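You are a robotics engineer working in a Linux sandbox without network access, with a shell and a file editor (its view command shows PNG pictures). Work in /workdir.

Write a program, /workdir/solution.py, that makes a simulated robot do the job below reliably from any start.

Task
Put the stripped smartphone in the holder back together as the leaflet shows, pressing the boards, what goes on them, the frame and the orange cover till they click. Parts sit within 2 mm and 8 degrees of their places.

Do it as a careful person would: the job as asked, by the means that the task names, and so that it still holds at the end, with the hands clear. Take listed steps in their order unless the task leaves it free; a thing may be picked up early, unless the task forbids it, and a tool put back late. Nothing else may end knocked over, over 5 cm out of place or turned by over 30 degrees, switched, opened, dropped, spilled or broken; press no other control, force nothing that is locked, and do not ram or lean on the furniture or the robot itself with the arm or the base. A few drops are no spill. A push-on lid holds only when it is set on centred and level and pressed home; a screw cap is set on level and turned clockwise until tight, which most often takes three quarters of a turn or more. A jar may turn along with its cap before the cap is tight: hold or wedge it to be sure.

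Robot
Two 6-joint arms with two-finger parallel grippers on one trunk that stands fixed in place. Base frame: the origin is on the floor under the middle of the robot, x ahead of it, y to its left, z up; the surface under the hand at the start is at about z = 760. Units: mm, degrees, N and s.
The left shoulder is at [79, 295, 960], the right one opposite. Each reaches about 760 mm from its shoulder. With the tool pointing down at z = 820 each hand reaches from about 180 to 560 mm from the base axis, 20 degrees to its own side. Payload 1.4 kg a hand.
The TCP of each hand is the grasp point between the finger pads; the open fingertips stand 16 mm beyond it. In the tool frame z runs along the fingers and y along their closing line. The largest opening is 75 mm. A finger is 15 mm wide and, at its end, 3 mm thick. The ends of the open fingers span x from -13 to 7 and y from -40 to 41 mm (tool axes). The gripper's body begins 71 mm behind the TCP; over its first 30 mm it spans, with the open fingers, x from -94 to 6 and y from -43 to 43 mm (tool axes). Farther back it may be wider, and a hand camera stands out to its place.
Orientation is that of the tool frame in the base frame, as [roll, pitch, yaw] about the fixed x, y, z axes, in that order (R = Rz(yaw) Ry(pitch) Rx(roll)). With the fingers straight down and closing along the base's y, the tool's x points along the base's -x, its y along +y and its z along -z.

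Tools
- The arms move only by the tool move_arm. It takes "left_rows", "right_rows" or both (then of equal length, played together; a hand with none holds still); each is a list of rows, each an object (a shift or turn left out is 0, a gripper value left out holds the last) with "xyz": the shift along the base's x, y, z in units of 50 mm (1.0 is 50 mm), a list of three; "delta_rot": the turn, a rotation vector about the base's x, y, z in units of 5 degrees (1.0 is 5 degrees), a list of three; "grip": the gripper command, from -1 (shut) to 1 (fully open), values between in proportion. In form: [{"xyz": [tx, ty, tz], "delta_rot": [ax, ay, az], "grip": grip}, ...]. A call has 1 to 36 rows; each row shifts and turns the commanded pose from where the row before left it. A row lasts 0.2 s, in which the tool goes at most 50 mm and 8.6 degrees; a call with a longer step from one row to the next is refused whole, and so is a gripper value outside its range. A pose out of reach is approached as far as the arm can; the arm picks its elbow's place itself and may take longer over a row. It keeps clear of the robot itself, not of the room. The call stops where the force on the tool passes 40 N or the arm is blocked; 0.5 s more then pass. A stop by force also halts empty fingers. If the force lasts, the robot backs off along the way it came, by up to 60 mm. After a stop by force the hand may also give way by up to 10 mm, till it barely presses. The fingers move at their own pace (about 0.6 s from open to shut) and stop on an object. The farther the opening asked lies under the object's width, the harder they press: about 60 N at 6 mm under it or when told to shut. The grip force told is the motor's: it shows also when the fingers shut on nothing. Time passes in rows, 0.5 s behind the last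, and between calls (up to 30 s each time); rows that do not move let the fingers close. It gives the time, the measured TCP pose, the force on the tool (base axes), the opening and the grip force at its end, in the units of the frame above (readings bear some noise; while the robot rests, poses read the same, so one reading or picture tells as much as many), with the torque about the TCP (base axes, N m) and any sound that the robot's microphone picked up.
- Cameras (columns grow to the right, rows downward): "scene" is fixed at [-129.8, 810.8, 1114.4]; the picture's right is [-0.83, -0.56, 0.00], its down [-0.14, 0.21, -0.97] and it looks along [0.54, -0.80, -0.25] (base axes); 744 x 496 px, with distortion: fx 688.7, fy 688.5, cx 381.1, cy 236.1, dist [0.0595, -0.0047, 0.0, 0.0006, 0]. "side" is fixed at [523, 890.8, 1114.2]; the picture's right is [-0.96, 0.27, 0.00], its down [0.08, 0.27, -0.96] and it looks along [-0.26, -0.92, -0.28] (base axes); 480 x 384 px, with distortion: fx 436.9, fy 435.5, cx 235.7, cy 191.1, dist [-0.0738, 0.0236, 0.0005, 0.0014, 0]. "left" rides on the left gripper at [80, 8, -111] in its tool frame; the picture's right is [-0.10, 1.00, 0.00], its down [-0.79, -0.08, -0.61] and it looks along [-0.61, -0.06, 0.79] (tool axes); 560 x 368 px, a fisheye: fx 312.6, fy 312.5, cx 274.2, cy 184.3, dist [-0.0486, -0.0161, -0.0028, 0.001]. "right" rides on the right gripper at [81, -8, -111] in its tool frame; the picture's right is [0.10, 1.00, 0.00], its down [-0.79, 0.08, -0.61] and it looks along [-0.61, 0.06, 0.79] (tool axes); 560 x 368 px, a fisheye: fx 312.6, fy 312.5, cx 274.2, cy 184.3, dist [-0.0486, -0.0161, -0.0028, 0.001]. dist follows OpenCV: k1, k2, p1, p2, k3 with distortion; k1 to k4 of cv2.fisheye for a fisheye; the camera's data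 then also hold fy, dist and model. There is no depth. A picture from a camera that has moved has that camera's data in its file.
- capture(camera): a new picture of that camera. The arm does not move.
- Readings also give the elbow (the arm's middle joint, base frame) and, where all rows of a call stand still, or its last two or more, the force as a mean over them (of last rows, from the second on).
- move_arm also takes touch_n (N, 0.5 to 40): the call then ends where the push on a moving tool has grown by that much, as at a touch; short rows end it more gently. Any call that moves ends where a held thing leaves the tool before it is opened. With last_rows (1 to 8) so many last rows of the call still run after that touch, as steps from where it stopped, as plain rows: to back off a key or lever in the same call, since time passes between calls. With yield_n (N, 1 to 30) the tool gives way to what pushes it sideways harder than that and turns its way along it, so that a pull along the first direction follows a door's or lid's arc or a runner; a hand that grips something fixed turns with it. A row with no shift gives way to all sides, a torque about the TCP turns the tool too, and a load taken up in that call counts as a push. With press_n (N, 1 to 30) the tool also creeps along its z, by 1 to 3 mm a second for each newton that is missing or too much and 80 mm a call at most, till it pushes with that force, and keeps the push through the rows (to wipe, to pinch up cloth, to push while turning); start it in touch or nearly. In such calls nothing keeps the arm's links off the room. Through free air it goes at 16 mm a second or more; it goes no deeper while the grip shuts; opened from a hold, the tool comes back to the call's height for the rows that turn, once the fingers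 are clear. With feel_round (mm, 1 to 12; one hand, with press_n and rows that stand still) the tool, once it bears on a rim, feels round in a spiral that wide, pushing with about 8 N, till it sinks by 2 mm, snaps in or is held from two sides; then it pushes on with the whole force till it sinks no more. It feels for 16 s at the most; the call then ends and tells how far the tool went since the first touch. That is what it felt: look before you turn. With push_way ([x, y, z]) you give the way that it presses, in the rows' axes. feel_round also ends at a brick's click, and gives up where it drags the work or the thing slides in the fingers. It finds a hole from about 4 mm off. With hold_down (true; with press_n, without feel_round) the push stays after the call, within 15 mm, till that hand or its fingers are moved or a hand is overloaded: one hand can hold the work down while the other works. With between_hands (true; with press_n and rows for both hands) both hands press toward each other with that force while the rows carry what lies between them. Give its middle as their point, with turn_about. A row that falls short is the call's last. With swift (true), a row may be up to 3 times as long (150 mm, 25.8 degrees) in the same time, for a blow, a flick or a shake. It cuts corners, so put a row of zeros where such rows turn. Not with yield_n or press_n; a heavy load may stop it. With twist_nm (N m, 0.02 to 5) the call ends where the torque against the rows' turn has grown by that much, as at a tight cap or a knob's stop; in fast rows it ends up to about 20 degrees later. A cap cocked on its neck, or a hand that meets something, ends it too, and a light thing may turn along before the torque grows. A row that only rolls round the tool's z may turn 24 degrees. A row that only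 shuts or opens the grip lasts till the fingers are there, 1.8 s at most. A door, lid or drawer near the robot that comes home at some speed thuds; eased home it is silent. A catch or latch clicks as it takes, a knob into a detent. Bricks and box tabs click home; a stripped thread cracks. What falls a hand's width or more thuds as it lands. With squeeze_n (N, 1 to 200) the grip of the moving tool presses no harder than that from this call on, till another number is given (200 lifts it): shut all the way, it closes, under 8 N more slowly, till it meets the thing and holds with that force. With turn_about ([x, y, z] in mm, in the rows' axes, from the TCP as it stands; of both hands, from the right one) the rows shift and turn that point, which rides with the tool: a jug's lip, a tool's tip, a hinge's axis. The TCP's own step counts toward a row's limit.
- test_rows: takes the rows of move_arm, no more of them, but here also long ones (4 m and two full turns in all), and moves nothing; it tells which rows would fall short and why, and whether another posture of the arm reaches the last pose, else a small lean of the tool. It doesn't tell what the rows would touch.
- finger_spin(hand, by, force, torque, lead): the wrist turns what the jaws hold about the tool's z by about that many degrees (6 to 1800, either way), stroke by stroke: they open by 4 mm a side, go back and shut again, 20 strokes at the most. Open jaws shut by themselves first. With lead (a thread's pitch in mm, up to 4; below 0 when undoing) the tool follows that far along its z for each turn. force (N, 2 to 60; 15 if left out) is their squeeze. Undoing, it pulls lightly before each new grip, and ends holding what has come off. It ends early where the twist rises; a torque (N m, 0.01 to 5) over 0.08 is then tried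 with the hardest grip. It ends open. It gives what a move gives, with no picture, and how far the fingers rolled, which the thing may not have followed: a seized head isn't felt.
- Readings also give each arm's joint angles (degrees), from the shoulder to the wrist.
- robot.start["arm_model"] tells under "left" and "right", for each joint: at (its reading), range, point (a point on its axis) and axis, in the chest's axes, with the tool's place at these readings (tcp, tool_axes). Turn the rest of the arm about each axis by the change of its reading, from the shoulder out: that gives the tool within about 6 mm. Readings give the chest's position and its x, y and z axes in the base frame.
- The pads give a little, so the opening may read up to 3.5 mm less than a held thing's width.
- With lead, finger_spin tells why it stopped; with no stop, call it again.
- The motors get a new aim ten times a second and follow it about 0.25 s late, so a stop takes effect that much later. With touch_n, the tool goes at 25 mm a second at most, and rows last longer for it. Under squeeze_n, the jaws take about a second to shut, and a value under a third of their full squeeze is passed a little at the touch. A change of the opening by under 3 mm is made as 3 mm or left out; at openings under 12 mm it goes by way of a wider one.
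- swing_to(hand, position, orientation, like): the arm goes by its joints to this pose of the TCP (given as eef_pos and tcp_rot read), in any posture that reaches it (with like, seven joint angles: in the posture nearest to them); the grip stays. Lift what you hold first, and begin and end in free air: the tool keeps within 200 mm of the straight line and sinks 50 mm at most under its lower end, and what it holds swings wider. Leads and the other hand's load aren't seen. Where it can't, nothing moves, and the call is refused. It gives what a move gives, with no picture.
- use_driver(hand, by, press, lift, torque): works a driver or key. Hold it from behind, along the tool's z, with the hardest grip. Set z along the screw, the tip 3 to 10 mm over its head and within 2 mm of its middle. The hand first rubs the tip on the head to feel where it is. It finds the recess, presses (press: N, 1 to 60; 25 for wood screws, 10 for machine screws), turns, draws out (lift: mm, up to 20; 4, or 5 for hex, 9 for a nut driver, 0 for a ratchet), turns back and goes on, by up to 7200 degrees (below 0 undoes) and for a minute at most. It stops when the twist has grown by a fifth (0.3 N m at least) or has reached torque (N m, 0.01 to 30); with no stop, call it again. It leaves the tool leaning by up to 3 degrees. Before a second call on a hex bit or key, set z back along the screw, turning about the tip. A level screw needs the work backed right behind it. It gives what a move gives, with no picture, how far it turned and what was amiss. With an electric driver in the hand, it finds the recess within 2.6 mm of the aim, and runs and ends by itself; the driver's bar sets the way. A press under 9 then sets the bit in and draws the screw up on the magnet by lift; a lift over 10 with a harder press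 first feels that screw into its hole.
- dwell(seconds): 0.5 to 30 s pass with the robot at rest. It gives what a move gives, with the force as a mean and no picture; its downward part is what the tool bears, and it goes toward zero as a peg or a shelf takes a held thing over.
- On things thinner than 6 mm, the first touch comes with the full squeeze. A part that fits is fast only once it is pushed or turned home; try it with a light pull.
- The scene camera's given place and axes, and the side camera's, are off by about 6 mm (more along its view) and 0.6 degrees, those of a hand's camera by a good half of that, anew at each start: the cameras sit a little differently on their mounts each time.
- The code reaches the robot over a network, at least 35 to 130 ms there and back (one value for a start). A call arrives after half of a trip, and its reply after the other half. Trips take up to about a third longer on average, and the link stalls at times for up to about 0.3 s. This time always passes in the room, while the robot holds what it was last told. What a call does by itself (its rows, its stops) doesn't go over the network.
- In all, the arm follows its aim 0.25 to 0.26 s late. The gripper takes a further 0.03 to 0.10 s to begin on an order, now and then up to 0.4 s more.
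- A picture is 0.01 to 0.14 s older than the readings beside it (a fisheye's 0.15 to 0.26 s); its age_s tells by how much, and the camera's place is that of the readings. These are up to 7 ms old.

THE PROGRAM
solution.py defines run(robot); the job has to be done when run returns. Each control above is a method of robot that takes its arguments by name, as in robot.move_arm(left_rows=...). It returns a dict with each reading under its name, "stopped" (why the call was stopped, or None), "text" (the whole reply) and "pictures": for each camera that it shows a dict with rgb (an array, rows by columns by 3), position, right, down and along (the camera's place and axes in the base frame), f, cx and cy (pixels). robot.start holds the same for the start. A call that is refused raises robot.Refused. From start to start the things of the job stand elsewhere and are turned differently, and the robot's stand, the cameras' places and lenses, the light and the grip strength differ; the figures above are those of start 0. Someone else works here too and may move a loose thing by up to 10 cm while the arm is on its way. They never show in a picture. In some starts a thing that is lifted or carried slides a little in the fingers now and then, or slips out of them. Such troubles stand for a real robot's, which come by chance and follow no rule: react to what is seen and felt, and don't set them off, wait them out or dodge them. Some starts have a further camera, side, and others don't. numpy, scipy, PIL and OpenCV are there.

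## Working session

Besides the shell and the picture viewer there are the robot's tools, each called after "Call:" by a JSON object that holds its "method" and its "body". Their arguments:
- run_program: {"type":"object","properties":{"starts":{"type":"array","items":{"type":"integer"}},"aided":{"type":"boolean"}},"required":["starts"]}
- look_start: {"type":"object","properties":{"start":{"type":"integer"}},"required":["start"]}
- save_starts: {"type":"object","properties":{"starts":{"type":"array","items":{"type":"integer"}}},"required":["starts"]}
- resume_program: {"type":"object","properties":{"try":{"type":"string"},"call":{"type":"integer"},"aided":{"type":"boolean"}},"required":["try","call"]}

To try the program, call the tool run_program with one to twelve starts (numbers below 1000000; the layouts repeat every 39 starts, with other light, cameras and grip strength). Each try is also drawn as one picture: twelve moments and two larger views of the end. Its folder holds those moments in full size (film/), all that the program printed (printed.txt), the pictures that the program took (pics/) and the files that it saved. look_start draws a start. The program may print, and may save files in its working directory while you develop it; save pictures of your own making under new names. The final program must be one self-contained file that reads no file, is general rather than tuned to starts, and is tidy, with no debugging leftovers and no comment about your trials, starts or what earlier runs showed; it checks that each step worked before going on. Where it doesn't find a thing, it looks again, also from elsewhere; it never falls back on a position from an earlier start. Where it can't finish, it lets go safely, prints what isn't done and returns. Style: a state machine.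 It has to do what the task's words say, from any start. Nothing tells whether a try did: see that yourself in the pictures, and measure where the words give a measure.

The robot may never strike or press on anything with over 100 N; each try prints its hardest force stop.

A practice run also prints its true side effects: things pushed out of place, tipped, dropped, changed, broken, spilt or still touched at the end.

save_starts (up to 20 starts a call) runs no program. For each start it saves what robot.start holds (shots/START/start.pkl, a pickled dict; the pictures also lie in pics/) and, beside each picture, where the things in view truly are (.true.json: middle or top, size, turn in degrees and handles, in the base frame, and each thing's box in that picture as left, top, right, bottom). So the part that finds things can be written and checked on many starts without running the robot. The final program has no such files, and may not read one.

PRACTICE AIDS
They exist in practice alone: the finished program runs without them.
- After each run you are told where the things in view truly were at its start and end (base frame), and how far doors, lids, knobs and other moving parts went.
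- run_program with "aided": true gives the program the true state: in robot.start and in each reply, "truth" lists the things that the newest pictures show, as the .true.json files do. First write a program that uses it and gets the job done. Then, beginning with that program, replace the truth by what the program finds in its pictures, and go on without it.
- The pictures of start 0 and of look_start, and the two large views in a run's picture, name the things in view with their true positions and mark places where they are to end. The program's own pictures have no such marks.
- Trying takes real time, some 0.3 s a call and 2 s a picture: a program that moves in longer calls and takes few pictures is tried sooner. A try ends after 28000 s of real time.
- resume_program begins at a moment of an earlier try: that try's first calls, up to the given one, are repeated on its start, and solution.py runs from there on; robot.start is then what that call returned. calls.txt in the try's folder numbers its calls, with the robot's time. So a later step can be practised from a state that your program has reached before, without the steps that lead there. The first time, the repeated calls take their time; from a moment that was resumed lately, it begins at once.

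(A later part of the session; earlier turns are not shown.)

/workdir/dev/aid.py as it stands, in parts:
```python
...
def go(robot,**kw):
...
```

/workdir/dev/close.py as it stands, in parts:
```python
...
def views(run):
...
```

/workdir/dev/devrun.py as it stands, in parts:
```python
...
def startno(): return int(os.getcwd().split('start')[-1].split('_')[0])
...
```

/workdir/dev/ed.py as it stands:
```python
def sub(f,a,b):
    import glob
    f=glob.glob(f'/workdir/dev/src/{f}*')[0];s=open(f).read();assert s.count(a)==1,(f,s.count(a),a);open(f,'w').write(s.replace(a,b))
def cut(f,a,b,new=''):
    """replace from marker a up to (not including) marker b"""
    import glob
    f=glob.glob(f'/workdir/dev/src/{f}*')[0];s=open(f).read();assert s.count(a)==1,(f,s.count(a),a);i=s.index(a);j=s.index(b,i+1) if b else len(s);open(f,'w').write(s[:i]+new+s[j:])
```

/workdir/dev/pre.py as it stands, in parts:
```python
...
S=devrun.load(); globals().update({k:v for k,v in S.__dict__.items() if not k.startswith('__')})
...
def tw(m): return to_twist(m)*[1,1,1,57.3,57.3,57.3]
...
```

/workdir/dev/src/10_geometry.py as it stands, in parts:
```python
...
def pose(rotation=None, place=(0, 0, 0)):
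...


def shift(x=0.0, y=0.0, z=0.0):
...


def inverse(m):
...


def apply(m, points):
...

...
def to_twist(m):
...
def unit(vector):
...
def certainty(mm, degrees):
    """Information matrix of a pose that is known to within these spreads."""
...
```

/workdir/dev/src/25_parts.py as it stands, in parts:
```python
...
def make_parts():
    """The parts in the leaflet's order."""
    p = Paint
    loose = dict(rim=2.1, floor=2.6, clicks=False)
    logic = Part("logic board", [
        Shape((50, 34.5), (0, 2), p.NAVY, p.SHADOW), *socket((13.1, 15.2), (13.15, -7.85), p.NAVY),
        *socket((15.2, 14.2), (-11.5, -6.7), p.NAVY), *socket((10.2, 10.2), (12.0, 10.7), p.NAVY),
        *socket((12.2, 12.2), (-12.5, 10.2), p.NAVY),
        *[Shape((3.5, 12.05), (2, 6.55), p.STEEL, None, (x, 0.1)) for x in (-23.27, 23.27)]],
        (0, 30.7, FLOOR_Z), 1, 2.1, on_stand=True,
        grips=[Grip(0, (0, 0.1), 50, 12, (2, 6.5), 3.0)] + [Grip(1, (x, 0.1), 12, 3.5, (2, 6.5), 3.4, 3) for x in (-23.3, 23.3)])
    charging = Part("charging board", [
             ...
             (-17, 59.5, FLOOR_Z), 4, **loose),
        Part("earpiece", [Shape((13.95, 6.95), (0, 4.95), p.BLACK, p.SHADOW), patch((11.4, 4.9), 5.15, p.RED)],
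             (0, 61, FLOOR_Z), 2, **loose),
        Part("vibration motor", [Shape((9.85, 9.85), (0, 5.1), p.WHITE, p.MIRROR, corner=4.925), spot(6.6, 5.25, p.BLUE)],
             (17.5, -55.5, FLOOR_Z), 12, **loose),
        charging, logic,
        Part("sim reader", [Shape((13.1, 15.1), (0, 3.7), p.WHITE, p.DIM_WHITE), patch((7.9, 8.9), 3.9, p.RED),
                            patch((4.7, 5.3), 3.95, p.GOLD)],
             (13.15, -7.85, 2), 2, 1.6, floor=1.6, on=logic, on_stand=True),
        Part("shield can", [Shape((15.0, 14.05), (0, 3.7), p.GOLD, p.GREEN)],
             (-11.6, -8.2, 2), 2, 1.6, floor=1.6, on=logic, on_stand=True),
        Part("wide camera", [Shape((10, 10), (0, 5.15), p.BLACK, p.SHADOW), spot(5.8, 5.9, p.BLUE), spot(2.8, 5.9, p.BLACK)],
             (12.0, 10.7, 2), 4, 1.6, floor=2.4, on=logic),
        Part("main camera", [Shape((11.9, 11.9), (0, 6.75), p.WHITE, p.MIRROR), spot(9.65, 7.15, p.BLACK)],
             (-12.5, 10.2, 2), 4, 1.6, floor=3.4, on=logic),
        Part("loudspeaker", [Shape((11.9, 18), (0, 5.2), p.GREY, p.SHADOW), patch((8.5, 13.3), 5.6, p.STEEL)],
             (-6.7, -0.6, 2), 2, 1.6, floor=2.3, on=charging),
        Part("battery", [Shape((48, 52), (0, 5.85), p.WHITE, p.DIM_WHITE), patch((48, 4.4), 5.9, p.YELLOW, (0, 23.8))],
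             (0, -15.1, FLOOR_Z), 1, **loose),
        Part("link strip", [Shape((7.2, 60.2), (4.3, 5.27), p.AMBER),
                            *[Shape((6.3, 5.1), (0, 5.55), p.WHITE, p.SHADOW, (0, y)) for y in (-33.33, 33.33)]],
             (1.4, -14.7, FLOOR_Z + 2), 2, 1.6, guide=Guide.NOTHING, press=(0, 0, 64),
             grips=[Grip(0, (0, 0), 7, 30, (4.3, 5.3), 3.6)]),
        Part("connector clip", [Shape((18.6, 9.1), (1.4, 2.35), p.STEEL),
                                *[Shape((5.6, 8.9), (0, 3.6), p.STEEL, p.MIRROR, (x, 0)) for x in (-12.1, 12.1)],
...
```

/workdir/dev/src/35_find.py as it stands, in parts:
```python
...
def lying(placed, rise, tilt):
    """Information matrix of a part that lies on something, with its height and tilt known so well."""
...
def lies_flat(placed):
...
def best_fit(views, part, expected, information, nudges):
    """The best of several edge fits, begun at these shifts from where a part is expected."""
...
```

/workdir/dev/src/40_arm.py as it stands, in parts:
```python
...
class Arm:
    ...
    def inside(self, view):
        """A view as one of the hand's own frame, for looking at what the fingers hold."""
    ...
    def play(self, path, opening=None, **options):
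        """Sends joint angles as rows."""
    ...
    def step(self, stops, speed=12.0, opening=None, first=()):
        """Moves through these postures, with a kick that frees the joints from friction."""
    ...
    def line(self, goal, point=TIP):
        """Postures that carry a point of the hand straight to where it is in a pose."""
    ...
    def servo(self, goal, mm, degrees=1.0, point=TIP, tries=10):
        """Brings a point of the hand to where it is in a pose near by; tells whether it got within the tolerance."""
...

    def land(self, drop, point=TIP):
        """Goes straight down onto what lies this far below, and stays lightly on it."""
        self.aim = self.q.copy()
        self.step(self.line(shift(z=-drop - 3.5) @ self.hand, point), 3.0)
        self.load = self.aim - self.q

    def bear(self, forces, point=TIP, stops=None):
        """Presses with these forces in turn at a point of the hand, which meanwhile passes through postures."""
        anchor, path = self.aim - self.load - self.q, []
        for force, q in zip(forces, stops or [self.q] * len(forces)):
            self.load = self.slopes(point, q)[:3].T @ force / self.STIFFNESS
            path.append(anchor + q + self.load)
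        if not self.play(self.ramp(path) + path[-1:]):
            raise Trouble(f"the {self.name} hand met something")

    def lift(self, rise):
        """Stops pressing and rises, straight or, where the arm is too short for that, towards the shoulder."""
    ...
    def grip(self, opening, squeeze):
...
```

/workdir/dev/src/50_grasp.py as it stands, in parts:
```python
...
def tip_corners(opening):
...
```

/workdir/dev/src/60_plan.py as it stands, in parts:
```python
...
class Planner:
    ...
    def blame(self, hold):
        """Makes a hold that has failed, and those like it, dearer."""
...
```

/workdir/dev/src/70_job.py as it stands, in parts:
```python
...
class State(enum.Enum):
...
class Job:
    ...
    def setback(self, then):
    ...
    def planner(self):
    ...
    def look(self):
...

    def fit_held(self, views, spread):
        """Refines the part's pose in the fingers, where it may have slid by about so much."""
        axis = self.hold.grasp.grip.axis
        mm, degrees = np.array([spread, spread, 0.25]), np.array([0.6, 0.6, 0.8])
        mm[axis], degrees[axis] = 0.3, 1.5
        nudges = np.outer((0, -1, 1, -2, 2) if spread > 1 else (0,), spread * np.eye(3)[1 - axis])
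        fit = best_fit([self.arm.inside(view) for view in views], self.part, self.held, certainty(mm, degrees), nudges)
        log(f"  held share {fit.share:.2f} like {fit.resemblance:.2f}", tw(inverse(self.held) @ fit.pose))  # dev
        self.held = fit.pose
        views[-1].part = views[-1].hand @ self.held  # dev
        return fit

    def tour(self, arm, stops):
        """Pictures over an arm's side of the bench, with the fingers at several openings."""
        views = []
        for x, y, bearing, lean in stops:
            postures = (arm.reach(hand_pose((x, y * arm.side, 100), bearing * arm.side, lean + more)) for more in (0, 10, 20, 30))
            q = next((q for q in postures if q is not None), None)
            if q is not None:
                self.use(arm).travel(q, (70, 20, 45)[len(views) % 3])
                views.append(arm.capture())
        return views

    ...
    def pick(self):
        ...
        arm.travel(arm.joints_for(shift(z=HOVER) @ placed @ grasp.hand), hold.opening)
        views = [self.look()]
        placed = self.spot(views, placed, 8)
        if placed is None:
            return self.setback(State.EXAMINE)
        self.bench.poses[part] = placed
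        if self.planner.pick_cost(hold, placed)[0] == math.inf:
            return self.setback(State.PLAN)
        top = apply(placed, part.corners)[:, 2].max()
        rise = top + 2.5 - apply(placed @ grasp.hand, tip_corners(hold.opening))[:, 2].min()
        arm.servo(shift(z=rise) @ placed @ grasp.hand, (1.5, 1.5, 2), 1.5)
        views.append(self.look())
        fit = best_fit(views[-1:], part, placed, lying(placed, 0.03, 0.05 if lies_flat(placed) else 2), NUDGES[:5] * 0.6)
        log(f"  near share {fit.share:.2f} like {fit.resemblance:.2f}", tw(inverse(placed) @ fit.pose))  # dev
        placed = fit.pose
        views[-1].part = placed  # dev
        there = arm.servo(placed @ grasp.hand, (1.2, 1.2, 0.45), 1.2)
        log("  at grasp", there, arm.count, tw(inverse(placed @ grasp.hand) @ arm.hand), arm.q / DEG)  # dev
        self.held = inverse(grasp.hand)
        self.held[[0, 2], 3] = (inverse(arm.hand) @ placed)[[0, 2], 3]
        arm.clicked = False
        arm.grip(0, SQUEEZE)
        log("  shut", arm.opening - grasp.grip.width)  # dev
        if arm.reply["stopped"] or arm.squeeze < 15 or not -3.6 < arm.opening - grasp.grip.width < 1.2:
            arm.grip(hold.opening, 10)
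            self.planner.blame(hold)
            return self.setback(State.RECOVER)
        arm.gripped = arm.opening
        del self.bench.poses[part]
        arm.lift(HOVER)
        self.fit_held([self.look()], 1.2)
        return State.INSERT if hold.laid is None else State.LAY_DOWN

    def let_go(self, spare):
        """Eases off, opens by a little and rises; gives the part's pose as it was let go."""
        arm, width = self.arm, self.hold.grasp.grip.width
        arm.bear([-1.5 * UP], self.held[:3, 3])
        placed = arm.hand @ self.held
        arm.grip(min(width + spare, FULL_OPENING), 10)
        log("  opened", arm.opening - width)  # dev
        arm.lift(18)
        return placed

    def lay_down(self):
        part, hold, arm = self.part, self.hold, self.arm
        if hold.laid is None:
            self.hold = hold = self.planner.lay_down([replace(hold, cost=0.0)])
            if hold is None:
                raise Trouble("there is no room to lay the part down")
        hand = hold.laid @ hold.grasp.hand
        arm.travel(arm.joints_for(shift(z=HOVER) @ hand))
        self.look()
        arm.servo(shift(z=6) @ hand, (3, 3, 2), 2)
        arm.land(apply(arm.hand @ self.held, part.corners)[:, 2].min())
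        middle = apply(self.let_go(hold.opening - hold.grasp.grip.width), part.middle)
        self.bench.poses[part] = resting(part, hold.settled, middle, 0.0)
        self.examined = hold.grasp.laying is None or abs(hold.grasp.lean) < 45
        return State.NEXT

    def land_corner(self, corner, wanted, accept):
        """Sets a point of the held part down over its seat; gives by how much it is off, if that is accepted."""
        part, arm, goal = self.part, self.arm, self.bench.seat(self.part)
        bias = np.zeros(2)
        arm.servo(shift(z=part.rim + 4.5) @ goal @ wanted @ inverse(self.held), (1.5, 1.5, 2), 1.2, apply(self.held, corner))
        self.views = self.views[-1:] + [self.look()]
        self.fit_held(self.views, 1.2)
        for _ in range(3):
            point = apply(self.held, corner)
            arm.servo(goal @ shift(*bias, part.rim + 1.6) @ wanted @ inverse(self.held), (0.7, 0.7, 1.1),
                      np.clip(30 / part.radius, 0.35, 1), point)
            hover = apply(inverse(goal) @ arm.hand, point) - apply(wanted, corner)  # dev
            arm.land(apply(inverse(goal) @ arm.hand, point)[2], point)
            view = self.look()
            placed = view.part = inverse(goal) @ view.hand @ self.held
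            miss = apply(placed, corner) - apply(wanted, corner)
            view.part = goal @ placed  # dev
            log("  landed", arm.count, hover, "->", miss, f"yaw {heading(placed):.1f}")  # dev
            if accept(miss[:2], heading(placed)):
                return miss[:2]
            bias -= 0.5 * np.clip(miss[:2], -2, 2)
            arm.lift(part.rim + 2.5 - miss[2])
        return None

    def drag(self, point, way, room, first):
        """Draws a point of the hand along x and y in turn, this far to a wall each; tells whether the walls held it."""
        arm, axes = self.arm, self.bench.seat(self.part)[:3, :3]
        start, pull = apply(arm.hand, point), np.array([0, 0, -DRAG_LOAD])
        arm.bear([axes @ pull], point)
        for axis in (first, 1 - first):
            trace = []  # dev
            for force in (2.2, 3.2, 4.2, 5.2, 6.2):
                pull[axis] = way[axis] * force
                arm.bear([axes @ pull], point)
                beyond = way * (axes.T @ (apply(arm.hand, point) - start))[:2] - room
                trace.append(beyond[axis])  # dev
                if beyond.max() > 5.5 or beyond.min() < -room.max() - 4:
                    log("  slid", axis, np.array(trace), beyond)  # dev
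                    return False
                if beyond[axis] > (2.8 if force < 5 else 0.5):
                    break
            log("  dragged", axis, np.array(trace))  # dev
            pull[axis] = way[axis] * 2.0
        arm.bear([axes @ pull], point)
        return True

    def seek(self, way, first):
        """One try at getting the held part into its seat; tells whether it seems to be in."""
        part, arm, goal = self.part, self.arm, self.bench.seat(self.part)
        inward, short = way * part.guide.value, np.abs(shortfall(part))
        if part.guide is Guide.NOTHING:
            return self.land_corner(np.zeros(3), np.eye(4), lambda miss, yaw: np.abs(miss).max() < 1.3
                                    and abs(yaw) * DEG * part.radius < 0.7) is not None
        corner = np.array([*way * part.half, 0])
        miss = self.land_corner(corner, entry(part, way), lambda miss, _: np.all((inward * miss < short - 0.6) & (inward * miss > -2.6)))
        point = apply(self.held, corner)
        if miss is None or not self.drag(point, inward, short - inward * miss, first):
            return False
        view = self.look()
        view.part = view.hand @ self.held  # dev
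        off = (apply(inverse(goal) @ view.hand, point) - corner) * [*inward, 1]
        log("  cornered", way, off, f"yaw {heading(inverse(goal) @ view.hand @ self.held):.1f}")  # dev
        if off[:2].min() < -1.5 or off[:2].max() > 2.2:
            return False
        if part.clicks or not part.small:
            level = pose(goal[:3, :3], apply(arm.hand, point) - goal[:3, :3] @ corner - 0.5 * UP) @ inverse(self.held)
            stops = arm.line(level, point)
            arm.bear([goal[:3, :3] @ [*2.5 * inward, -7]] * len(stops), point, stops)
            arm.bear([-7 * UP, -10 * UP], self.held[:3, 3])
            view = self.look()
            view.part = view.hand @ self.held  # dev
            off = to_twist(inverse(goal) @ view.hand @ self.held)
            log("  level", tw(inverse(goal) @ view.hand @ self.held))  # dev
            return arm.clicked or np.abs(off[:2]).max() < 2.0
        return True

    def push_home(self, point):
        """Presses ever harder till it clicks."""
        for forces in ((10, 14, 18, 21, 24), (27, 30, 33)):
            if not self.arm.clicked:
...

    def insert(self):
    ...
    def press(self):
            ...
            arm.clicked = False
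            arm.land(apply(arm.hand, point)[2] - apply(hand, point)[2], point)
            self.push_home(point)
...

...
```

```bash
cd /workdir/dev; cp -r src src_025
python3 - <<'E'
from ed import *
cut('70','    def fit_held(self','    def tour(','''    def fit_held(self, views, slide, rise):
        """Refines the part's pose in the fingers, where it may have slid and risen by about so much."""
        closing, up = self.held[1, :3], (self.arm.hand @ self.held)[2, :3]
        along = unit(np.cross(closing, up))
        axes = np.array([along, closing, np.cross(along, closing)])
        to_axes = np.kron(np.eye(2), axes)
        information = to_axes.T @ certainty((slide, 0.3, rise), (0.6, 1.5, 0.8)) @ to_axes
        nudges = np.outer((0, 1.3, -1.3, 2.6, -2.6), axes[2]) if rise > 0.5 else np.zeros((1, 3))
        fit = best_fit([self.arm.inside(view) for view in views], self.part, self.held, information, nudges)
        log(f"  held share {fit.share:.2f} like {fit.resemblance:.2f}", tw(inverse(self.held) @ fit.pose))  # dev
        self.held = fit.pose
        views[-1].part = views[-1].hand @ self.held  # dev
        return fit

    def settle_held(self, view, point, low, high):
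        """Moves the held part along the line of sight, on which a picture says least, till a point of it is between two heights."""
        there = apply(view.hand @ self.held, point)
        sight = unit(there - view.eye)
        change = np.clip(there[2], low, high) - there[2]
        self.held = inverse(view.hand) @ shift(*(sight * np.clip(change / sight[2], -3, 3))) @ view.hand @ self.held
        if change: log("  settled", change)  # dev

''')
cut('70','        top = apply(placed, part.corners)','    def let_go(','''        top = apply(placed, part.corners)[:, 2].max()
        rise = top + 2.5 - apply(placed @ grasp.hand, tip_corners(hold.opening))[:, 2].min()
        arm.servo(shift(z=rise) @ placed @ grasp.hand, (1.5, 1.5, 2), 1.5)
        placed = self.refine(placed)
        for attempt in range(4):
            arm.servo(shift(z=0.15 * attempt) @ placed @ grasp.hand, (1.2, 1.2, 0.45), 1.2)
            placed = self.bench.poses[part] = self.refine(placed)
            log("  at grasp", arm.count, tw(inverse(placed @ grasp.hand) @ arm.hand), arm.q / DEG)  # dev
            if not self.shut_on(placed):
                self.planner.blame(hold)
                return self.setback(State.RECOVER)
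            standing_out = apply(inverse(self.held), tip_corners(grasp.grip.width))[:, 2].min()
            log("  shut", arm.opening - grasp.grip.width, "out", standing_out, grasp.grip.floor)  # dev
            if hold.laid is not None or standing_out > grasp.grip.floor - 1.2 - 0.15 * attempt or attempt == 3:
                break
            placed = shift(*(arm.hand @ self.held)[:2, 3] - placed[:2, 3]) @ placed
            arm.grip(hold.opening, SQUEEZE)     # it has ridden up between the fingers
        del self.bench.poses[part]
        arm.lift(HOVER)
        return State.INSERT if hold.laid is None else State.LAY_DOWN

    def refine(self, placed):
        """The part's pose from a new picture, given one that is nearly right."""
        view = self.look()
        fit = best_fit([view], self.part, placed, lying(placed, 0.03, 0.05 if lies_flat(placed) else 2), 0.6 * NUDGES[:5])
        log(f"  near share {fit.share:.2f} like {fit.resemblance:.2f}", tw(inverse(placed) @ fit.pose))  # dev
        view.part = fit.pose  # dev
        return fit.pose

    def shut_on(self, placed):
        """Shuts the fingers on the part and sees how it sits in them; tells whether they hold it."""
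        arm, grasp = self.arm, self.hold.grasp
        self.held = inverse(grasp.hand)
        self.held[[0, 2], 3] = (inverse(arm.hand) @ placed)[[0, 2], 3]
        arm.clicked = False
        arm.grip(0, SQUEEZE)
        if arm.reply["stopped"] or arm.squeeze < 12 or not -3.6 < arm.opening - grasp.grip.width < 1.2:
            log("  missed", arm.opening - grasp.grip.width, arm.squeeze, arm.reply["stopped"])  # dev
            arm.grip(self.hold.opening, SQUEEZE)
            return False
        arm.gripped = arm.opening
        self.fit_held([self.look()], 0.15, 1.5)
        return True

''')
sub('70','''        self.views = self.views[-1:] + [self.look()]
        self.fit_held(self.views, 1.2)
''','''        self.views = self.views[-1:] + [self.look()]
        self.fit_held(self.views, 0.6, 0.6)
''')
sub('70','''            arm.land(apply(inverse(goal) @ arm.hand, point)[2], point)
            view = self.look()
''','''            arm.land(apply(inverse(goal) @ arm.hand, point)[2], part.rim + 0.5, point)
            view = self.look()
            self.settle_held(view, corner, goal[2, 3] - 0.3, math.inf)
''')
sub('70','''arm.land(apply(arm.hand @ self.held, part.corners)[:, 2].min())''','''arm.land(apply(arm.hand @ self.held, part.corners)[:, 2].min(), 1.0)''')
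sub('70','''arm.land(apply(arm.hand, point)[2] - apply(hand, point)[2], point)''','''arm.land(apply(arm.hand, point)[2] - apply(hand, point)[2], 2.5, point)''')
cut('40','    def land(self','    def bear(','''    def land(self, drop, early, point=TIP):
        """Goes straight down onto what lies this far below, or up to so much higher, and stays lightly on it."""
        self.aim, start = self.q.copy(), apply(self.hand, point)[2]
        self.step(self.line(shift(z=-drop - 3.5) @ self.hand, point), 3.0)
        for _ in range(3):
            if start - apply(self.hand, point)[2] < drop - early:       # friction has held the arm up
                self.play([self.aim + self.line(shift(z=-2) @ self.hand, point)[-1] - self.q] * 2)
        self.load = self.aim - self.q

''')
sub('70','for force in (2.2, 3.2, 4.2, 5.2, 6.2):','for force in (1.8, 2.6, 3.4, 4.2, 5.0, 5.8):')
sub('70','if beyond[axis] > (2.8 if force < 5 else 0.5):','if beyond[axis] > 0.5 * force + 0.3:')
cut('70','''        if part.clicks or not part.small:
            level''','    def push_home','''        level = pose(goal[:3, :3], apply(arm.hand, point) - goal[:3, :3] @ corner - 0.5 * UP) @ inverse(self.held)
        stops = arm.line(level, point)
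        arm.bear([goal[:3, :3] @ [*2.5 * inward, -6]] * len(stops), point, stops)
        arm.bear([goal[:3, :3] @ [*2.5 * inward, -6], -6 * UP], self.held[:3, 3])
        view = self.look()
        view.part = view.hand @ self.held  # dev
        off = to_twist(inverse(goal) @ view.hand @ self.held)
        log("  level", tw(inverse(goal) @ view.hand @ self.held))  # dev
        return arm.clicked or np.abs(off[:2]).max() < 2.0

''')
sub('25','loose = dict(rim=2.1, floor=2.6, clicks=False)','loose = dict(rim=2.1, floor=3.0, clicks=False)')
sub('25','(13.15, -7.85, 2), 2, 1.6, floor=1.6','(13.15, -7.85, 2), 2, 1.6, floor=2.1')
sub('25','(-11.6, -8.2, 2), 2, 1.6, floor=1.6','(-11.6, -8.2, 2), 2, 1.6, floor=2.1')
sub('25','4, 1.6, floor=2.4','4, 1.6, floor=2.8')
sub('25','2, 1.6, floor=2.3','2, 1.6, floor=2.8')
E
grep -n "areas < 3" src/50*; cat t_plan.py | head -50
```

```text
63:    merits[areas < 3] = -math.inf
from pre import *
from cam import O
def true_pose(part,TR):
    t=[t for n,t in TR.items() if n.endswith(part.name)][0]
    z=6.8 if part.on_stand else t['foot_top_z'][0]-766
    return shift(*t['w'][:2],z)@turn('z',t['yaw']+90),t['tilt']
def stub(s):
    st=pickle.load(open(f'/workdir/shots/{s}/start.pkl','rb'))
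    arms=[Arm(devrun.Stub(st),n) for n in('left','right')]
    for a in arms:a.base=inverse(shift(O[s][0]-15,O[s][1]-135,766))
    b=Bench();TR=truth(s)
    for p in b.parts:
        q,tilt=true_pose(p,TR)
        if tilt>60: q=resting(p,q@turn('x',90 if tilt<130 else 180),q[:2,3],q[2,3])
        elif tilt>2: q=resting(p,q,q[:2,3],None)
        b.note(p,q)
    return arms,b
d=lambda h:h and (*h.kind,round(float(h.cost),1),h.opening)+(() if h.laid is None else('->',*h.settled[:2,3].round().tolist(),round(heading(h.settled)),quarter_turns(h.settled)))
if __name__=='__main__':
  for s in map(int,sys.argv[1:]):
    arms,b=stub(s);print('start',s,O[s]);T=time.time()
    for p in b.parts:
        t=time.time();pl=Planner(b,arms,p);out=[]
        for k in range(5):
            h=pl.next_move();out.append(d(h))
            if not h or h.laid is None: break
            b.note(p,h.settled)
        if len(out)>1 or not h or h.cost>3: print(f'  {p.name:18}',len(pl.holds),*out,round(time.time()-t,1))
        b.poses[p]=b.seat(p)
    print('  time',round(time.time()-T))
```

```bash
cd /workdir/dev; python3 - <<'E'
from ed import *
sub('50','merits[areas < 3]','merits[areas < 2.3]')
sub('70','arm.grip(hold.opening, SQUEEZE) ','arm.grip(hold.opening, 10) ')
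sub('70','arm.grip(self.hold.opening, SQUEEZE)','arm.grip(self.hold.opening, 10)')
E
cat > /workdir/solution.py <<'E'
import sys; sys.path.insert(0,'/workdir/dev')
import aid
def run(robot):
    aid.S.DEV_CHECK=True
    s=aid.devrun.startno()%39
    A='headphone selfie earpiece vibration charging loudspeaker';B='logic sim shield wide main battery link'
    aid.go(robot,only=(B if s in(11,26,29,20,12,19) else A).split(),limit=560)
E
python3 t_plan.py 11 26 24 3 2>&1 | tail -30
```

```text
start 11 (525, 275)
  headphone module   83 ('left', 0, -90, 3, -8.8, np.float64(17.9), '->', -170.0, -140.0, 90, 0) ('left', 0, 90, 0, -6.0, np.float64(17.9)) 3.4
  wide camera        84 ('left', 0, -90, 9, 14.8, np.float64(20.0), '->', -172.0, -141.0, 120, 1) ('left', 0, -90, 6, -3.0, np.float64(20.0), '->', -170.0, -140.0, 90, 0) ('left', 0, -90, 0, -3.5, np.float64(20.0)) 5.1
  battery            58 ('right', 1, 0, 0, -12.5, np.float64(62.0), '->', -130.0, -140.0, 120, 0) ('left', 0, 90, 0, -6.3, np.float64(58.0)) 2.7
  link strip         41 ('left', 0, 90, 0, 3.0, 17) 0.9
  rear cover         51 ('right', 0, 90, 0, -14.3, np.float64(69.05), '->', -90.0, -180.0, -30, 0) ('left', 0, 90, 0, -7.2, np.float64(69.05)) 2.3
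  time 28
start 26 (475, 225)
  earpiece           75 ('right', 1, 0, 0, -11.8, np.float64(16.95), '->', -150.0, -80.0, 0, 0) ('left', 1, 0, 0, -4.9, np.float64(16.95)) 2.6
  main camera        96 None 1.8
  time 23
start 24 (475, 225)
  headphone module   82 ('left', 0, -90, 9, 13.8, np.float64(11.9), '->', -151.0, -82.0, 150, 1) ('left', 0, -90, 9, 11.5, np.float64(17.9), '->', -151.0, -82.0, 150, 1) ('left', 0, -90, 9, 11.5, np.float64(17.9), '->', -151.0, -82.0, 150, 1) ('left', 0, -90, 9, 11.5, np.float64(17.9), '->', -151.0, -82.0, 150, 1) ('left', 0, -90, 9, 11.5, np.float64(17.9), '->', -151.0, -82.0, 150, 1) 6.7
  battery            70 ('right', 0, -90, 0, -12.5, np.float64(58.0), '->', -150.0, -100.0, 90, 0) ('left', 0, -90, 0, -6.3, np.float64(58.0)) 2.8
  time 29
start 3 (575, 75)
  loudspeaker        44 ('right', 0, -90, 1, -9.9, np.float64(21.9), '->', -150.0, 60.0, -150, 0) ('right', 0, -90, 0, -4.1, np.float64(21.9)) 3.3
  link strip         15 ('left', 0, 90, 2, 1.1, 17, '->', -150.0, 60.0, -120, 0) ('right', 0, -90, -3, 2.9, 17) 1.4
  mid frame          19 ('left', 0, 90, 0, -10.9, np.float64(65.6), '->', -90.0, 240.0, -30, 0) ('right', 0, 90, 4, -3.9, np.float64(65.6)) 2.0
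  rear cover         18 ('right', 0, -90, 3, -11.6, np.float64(69.05), '->', -90.0, -200.0, 0, 0) ('right', 0, -90, -3, -5.8, np.float64(69.05)) 1.6
  time 17
```

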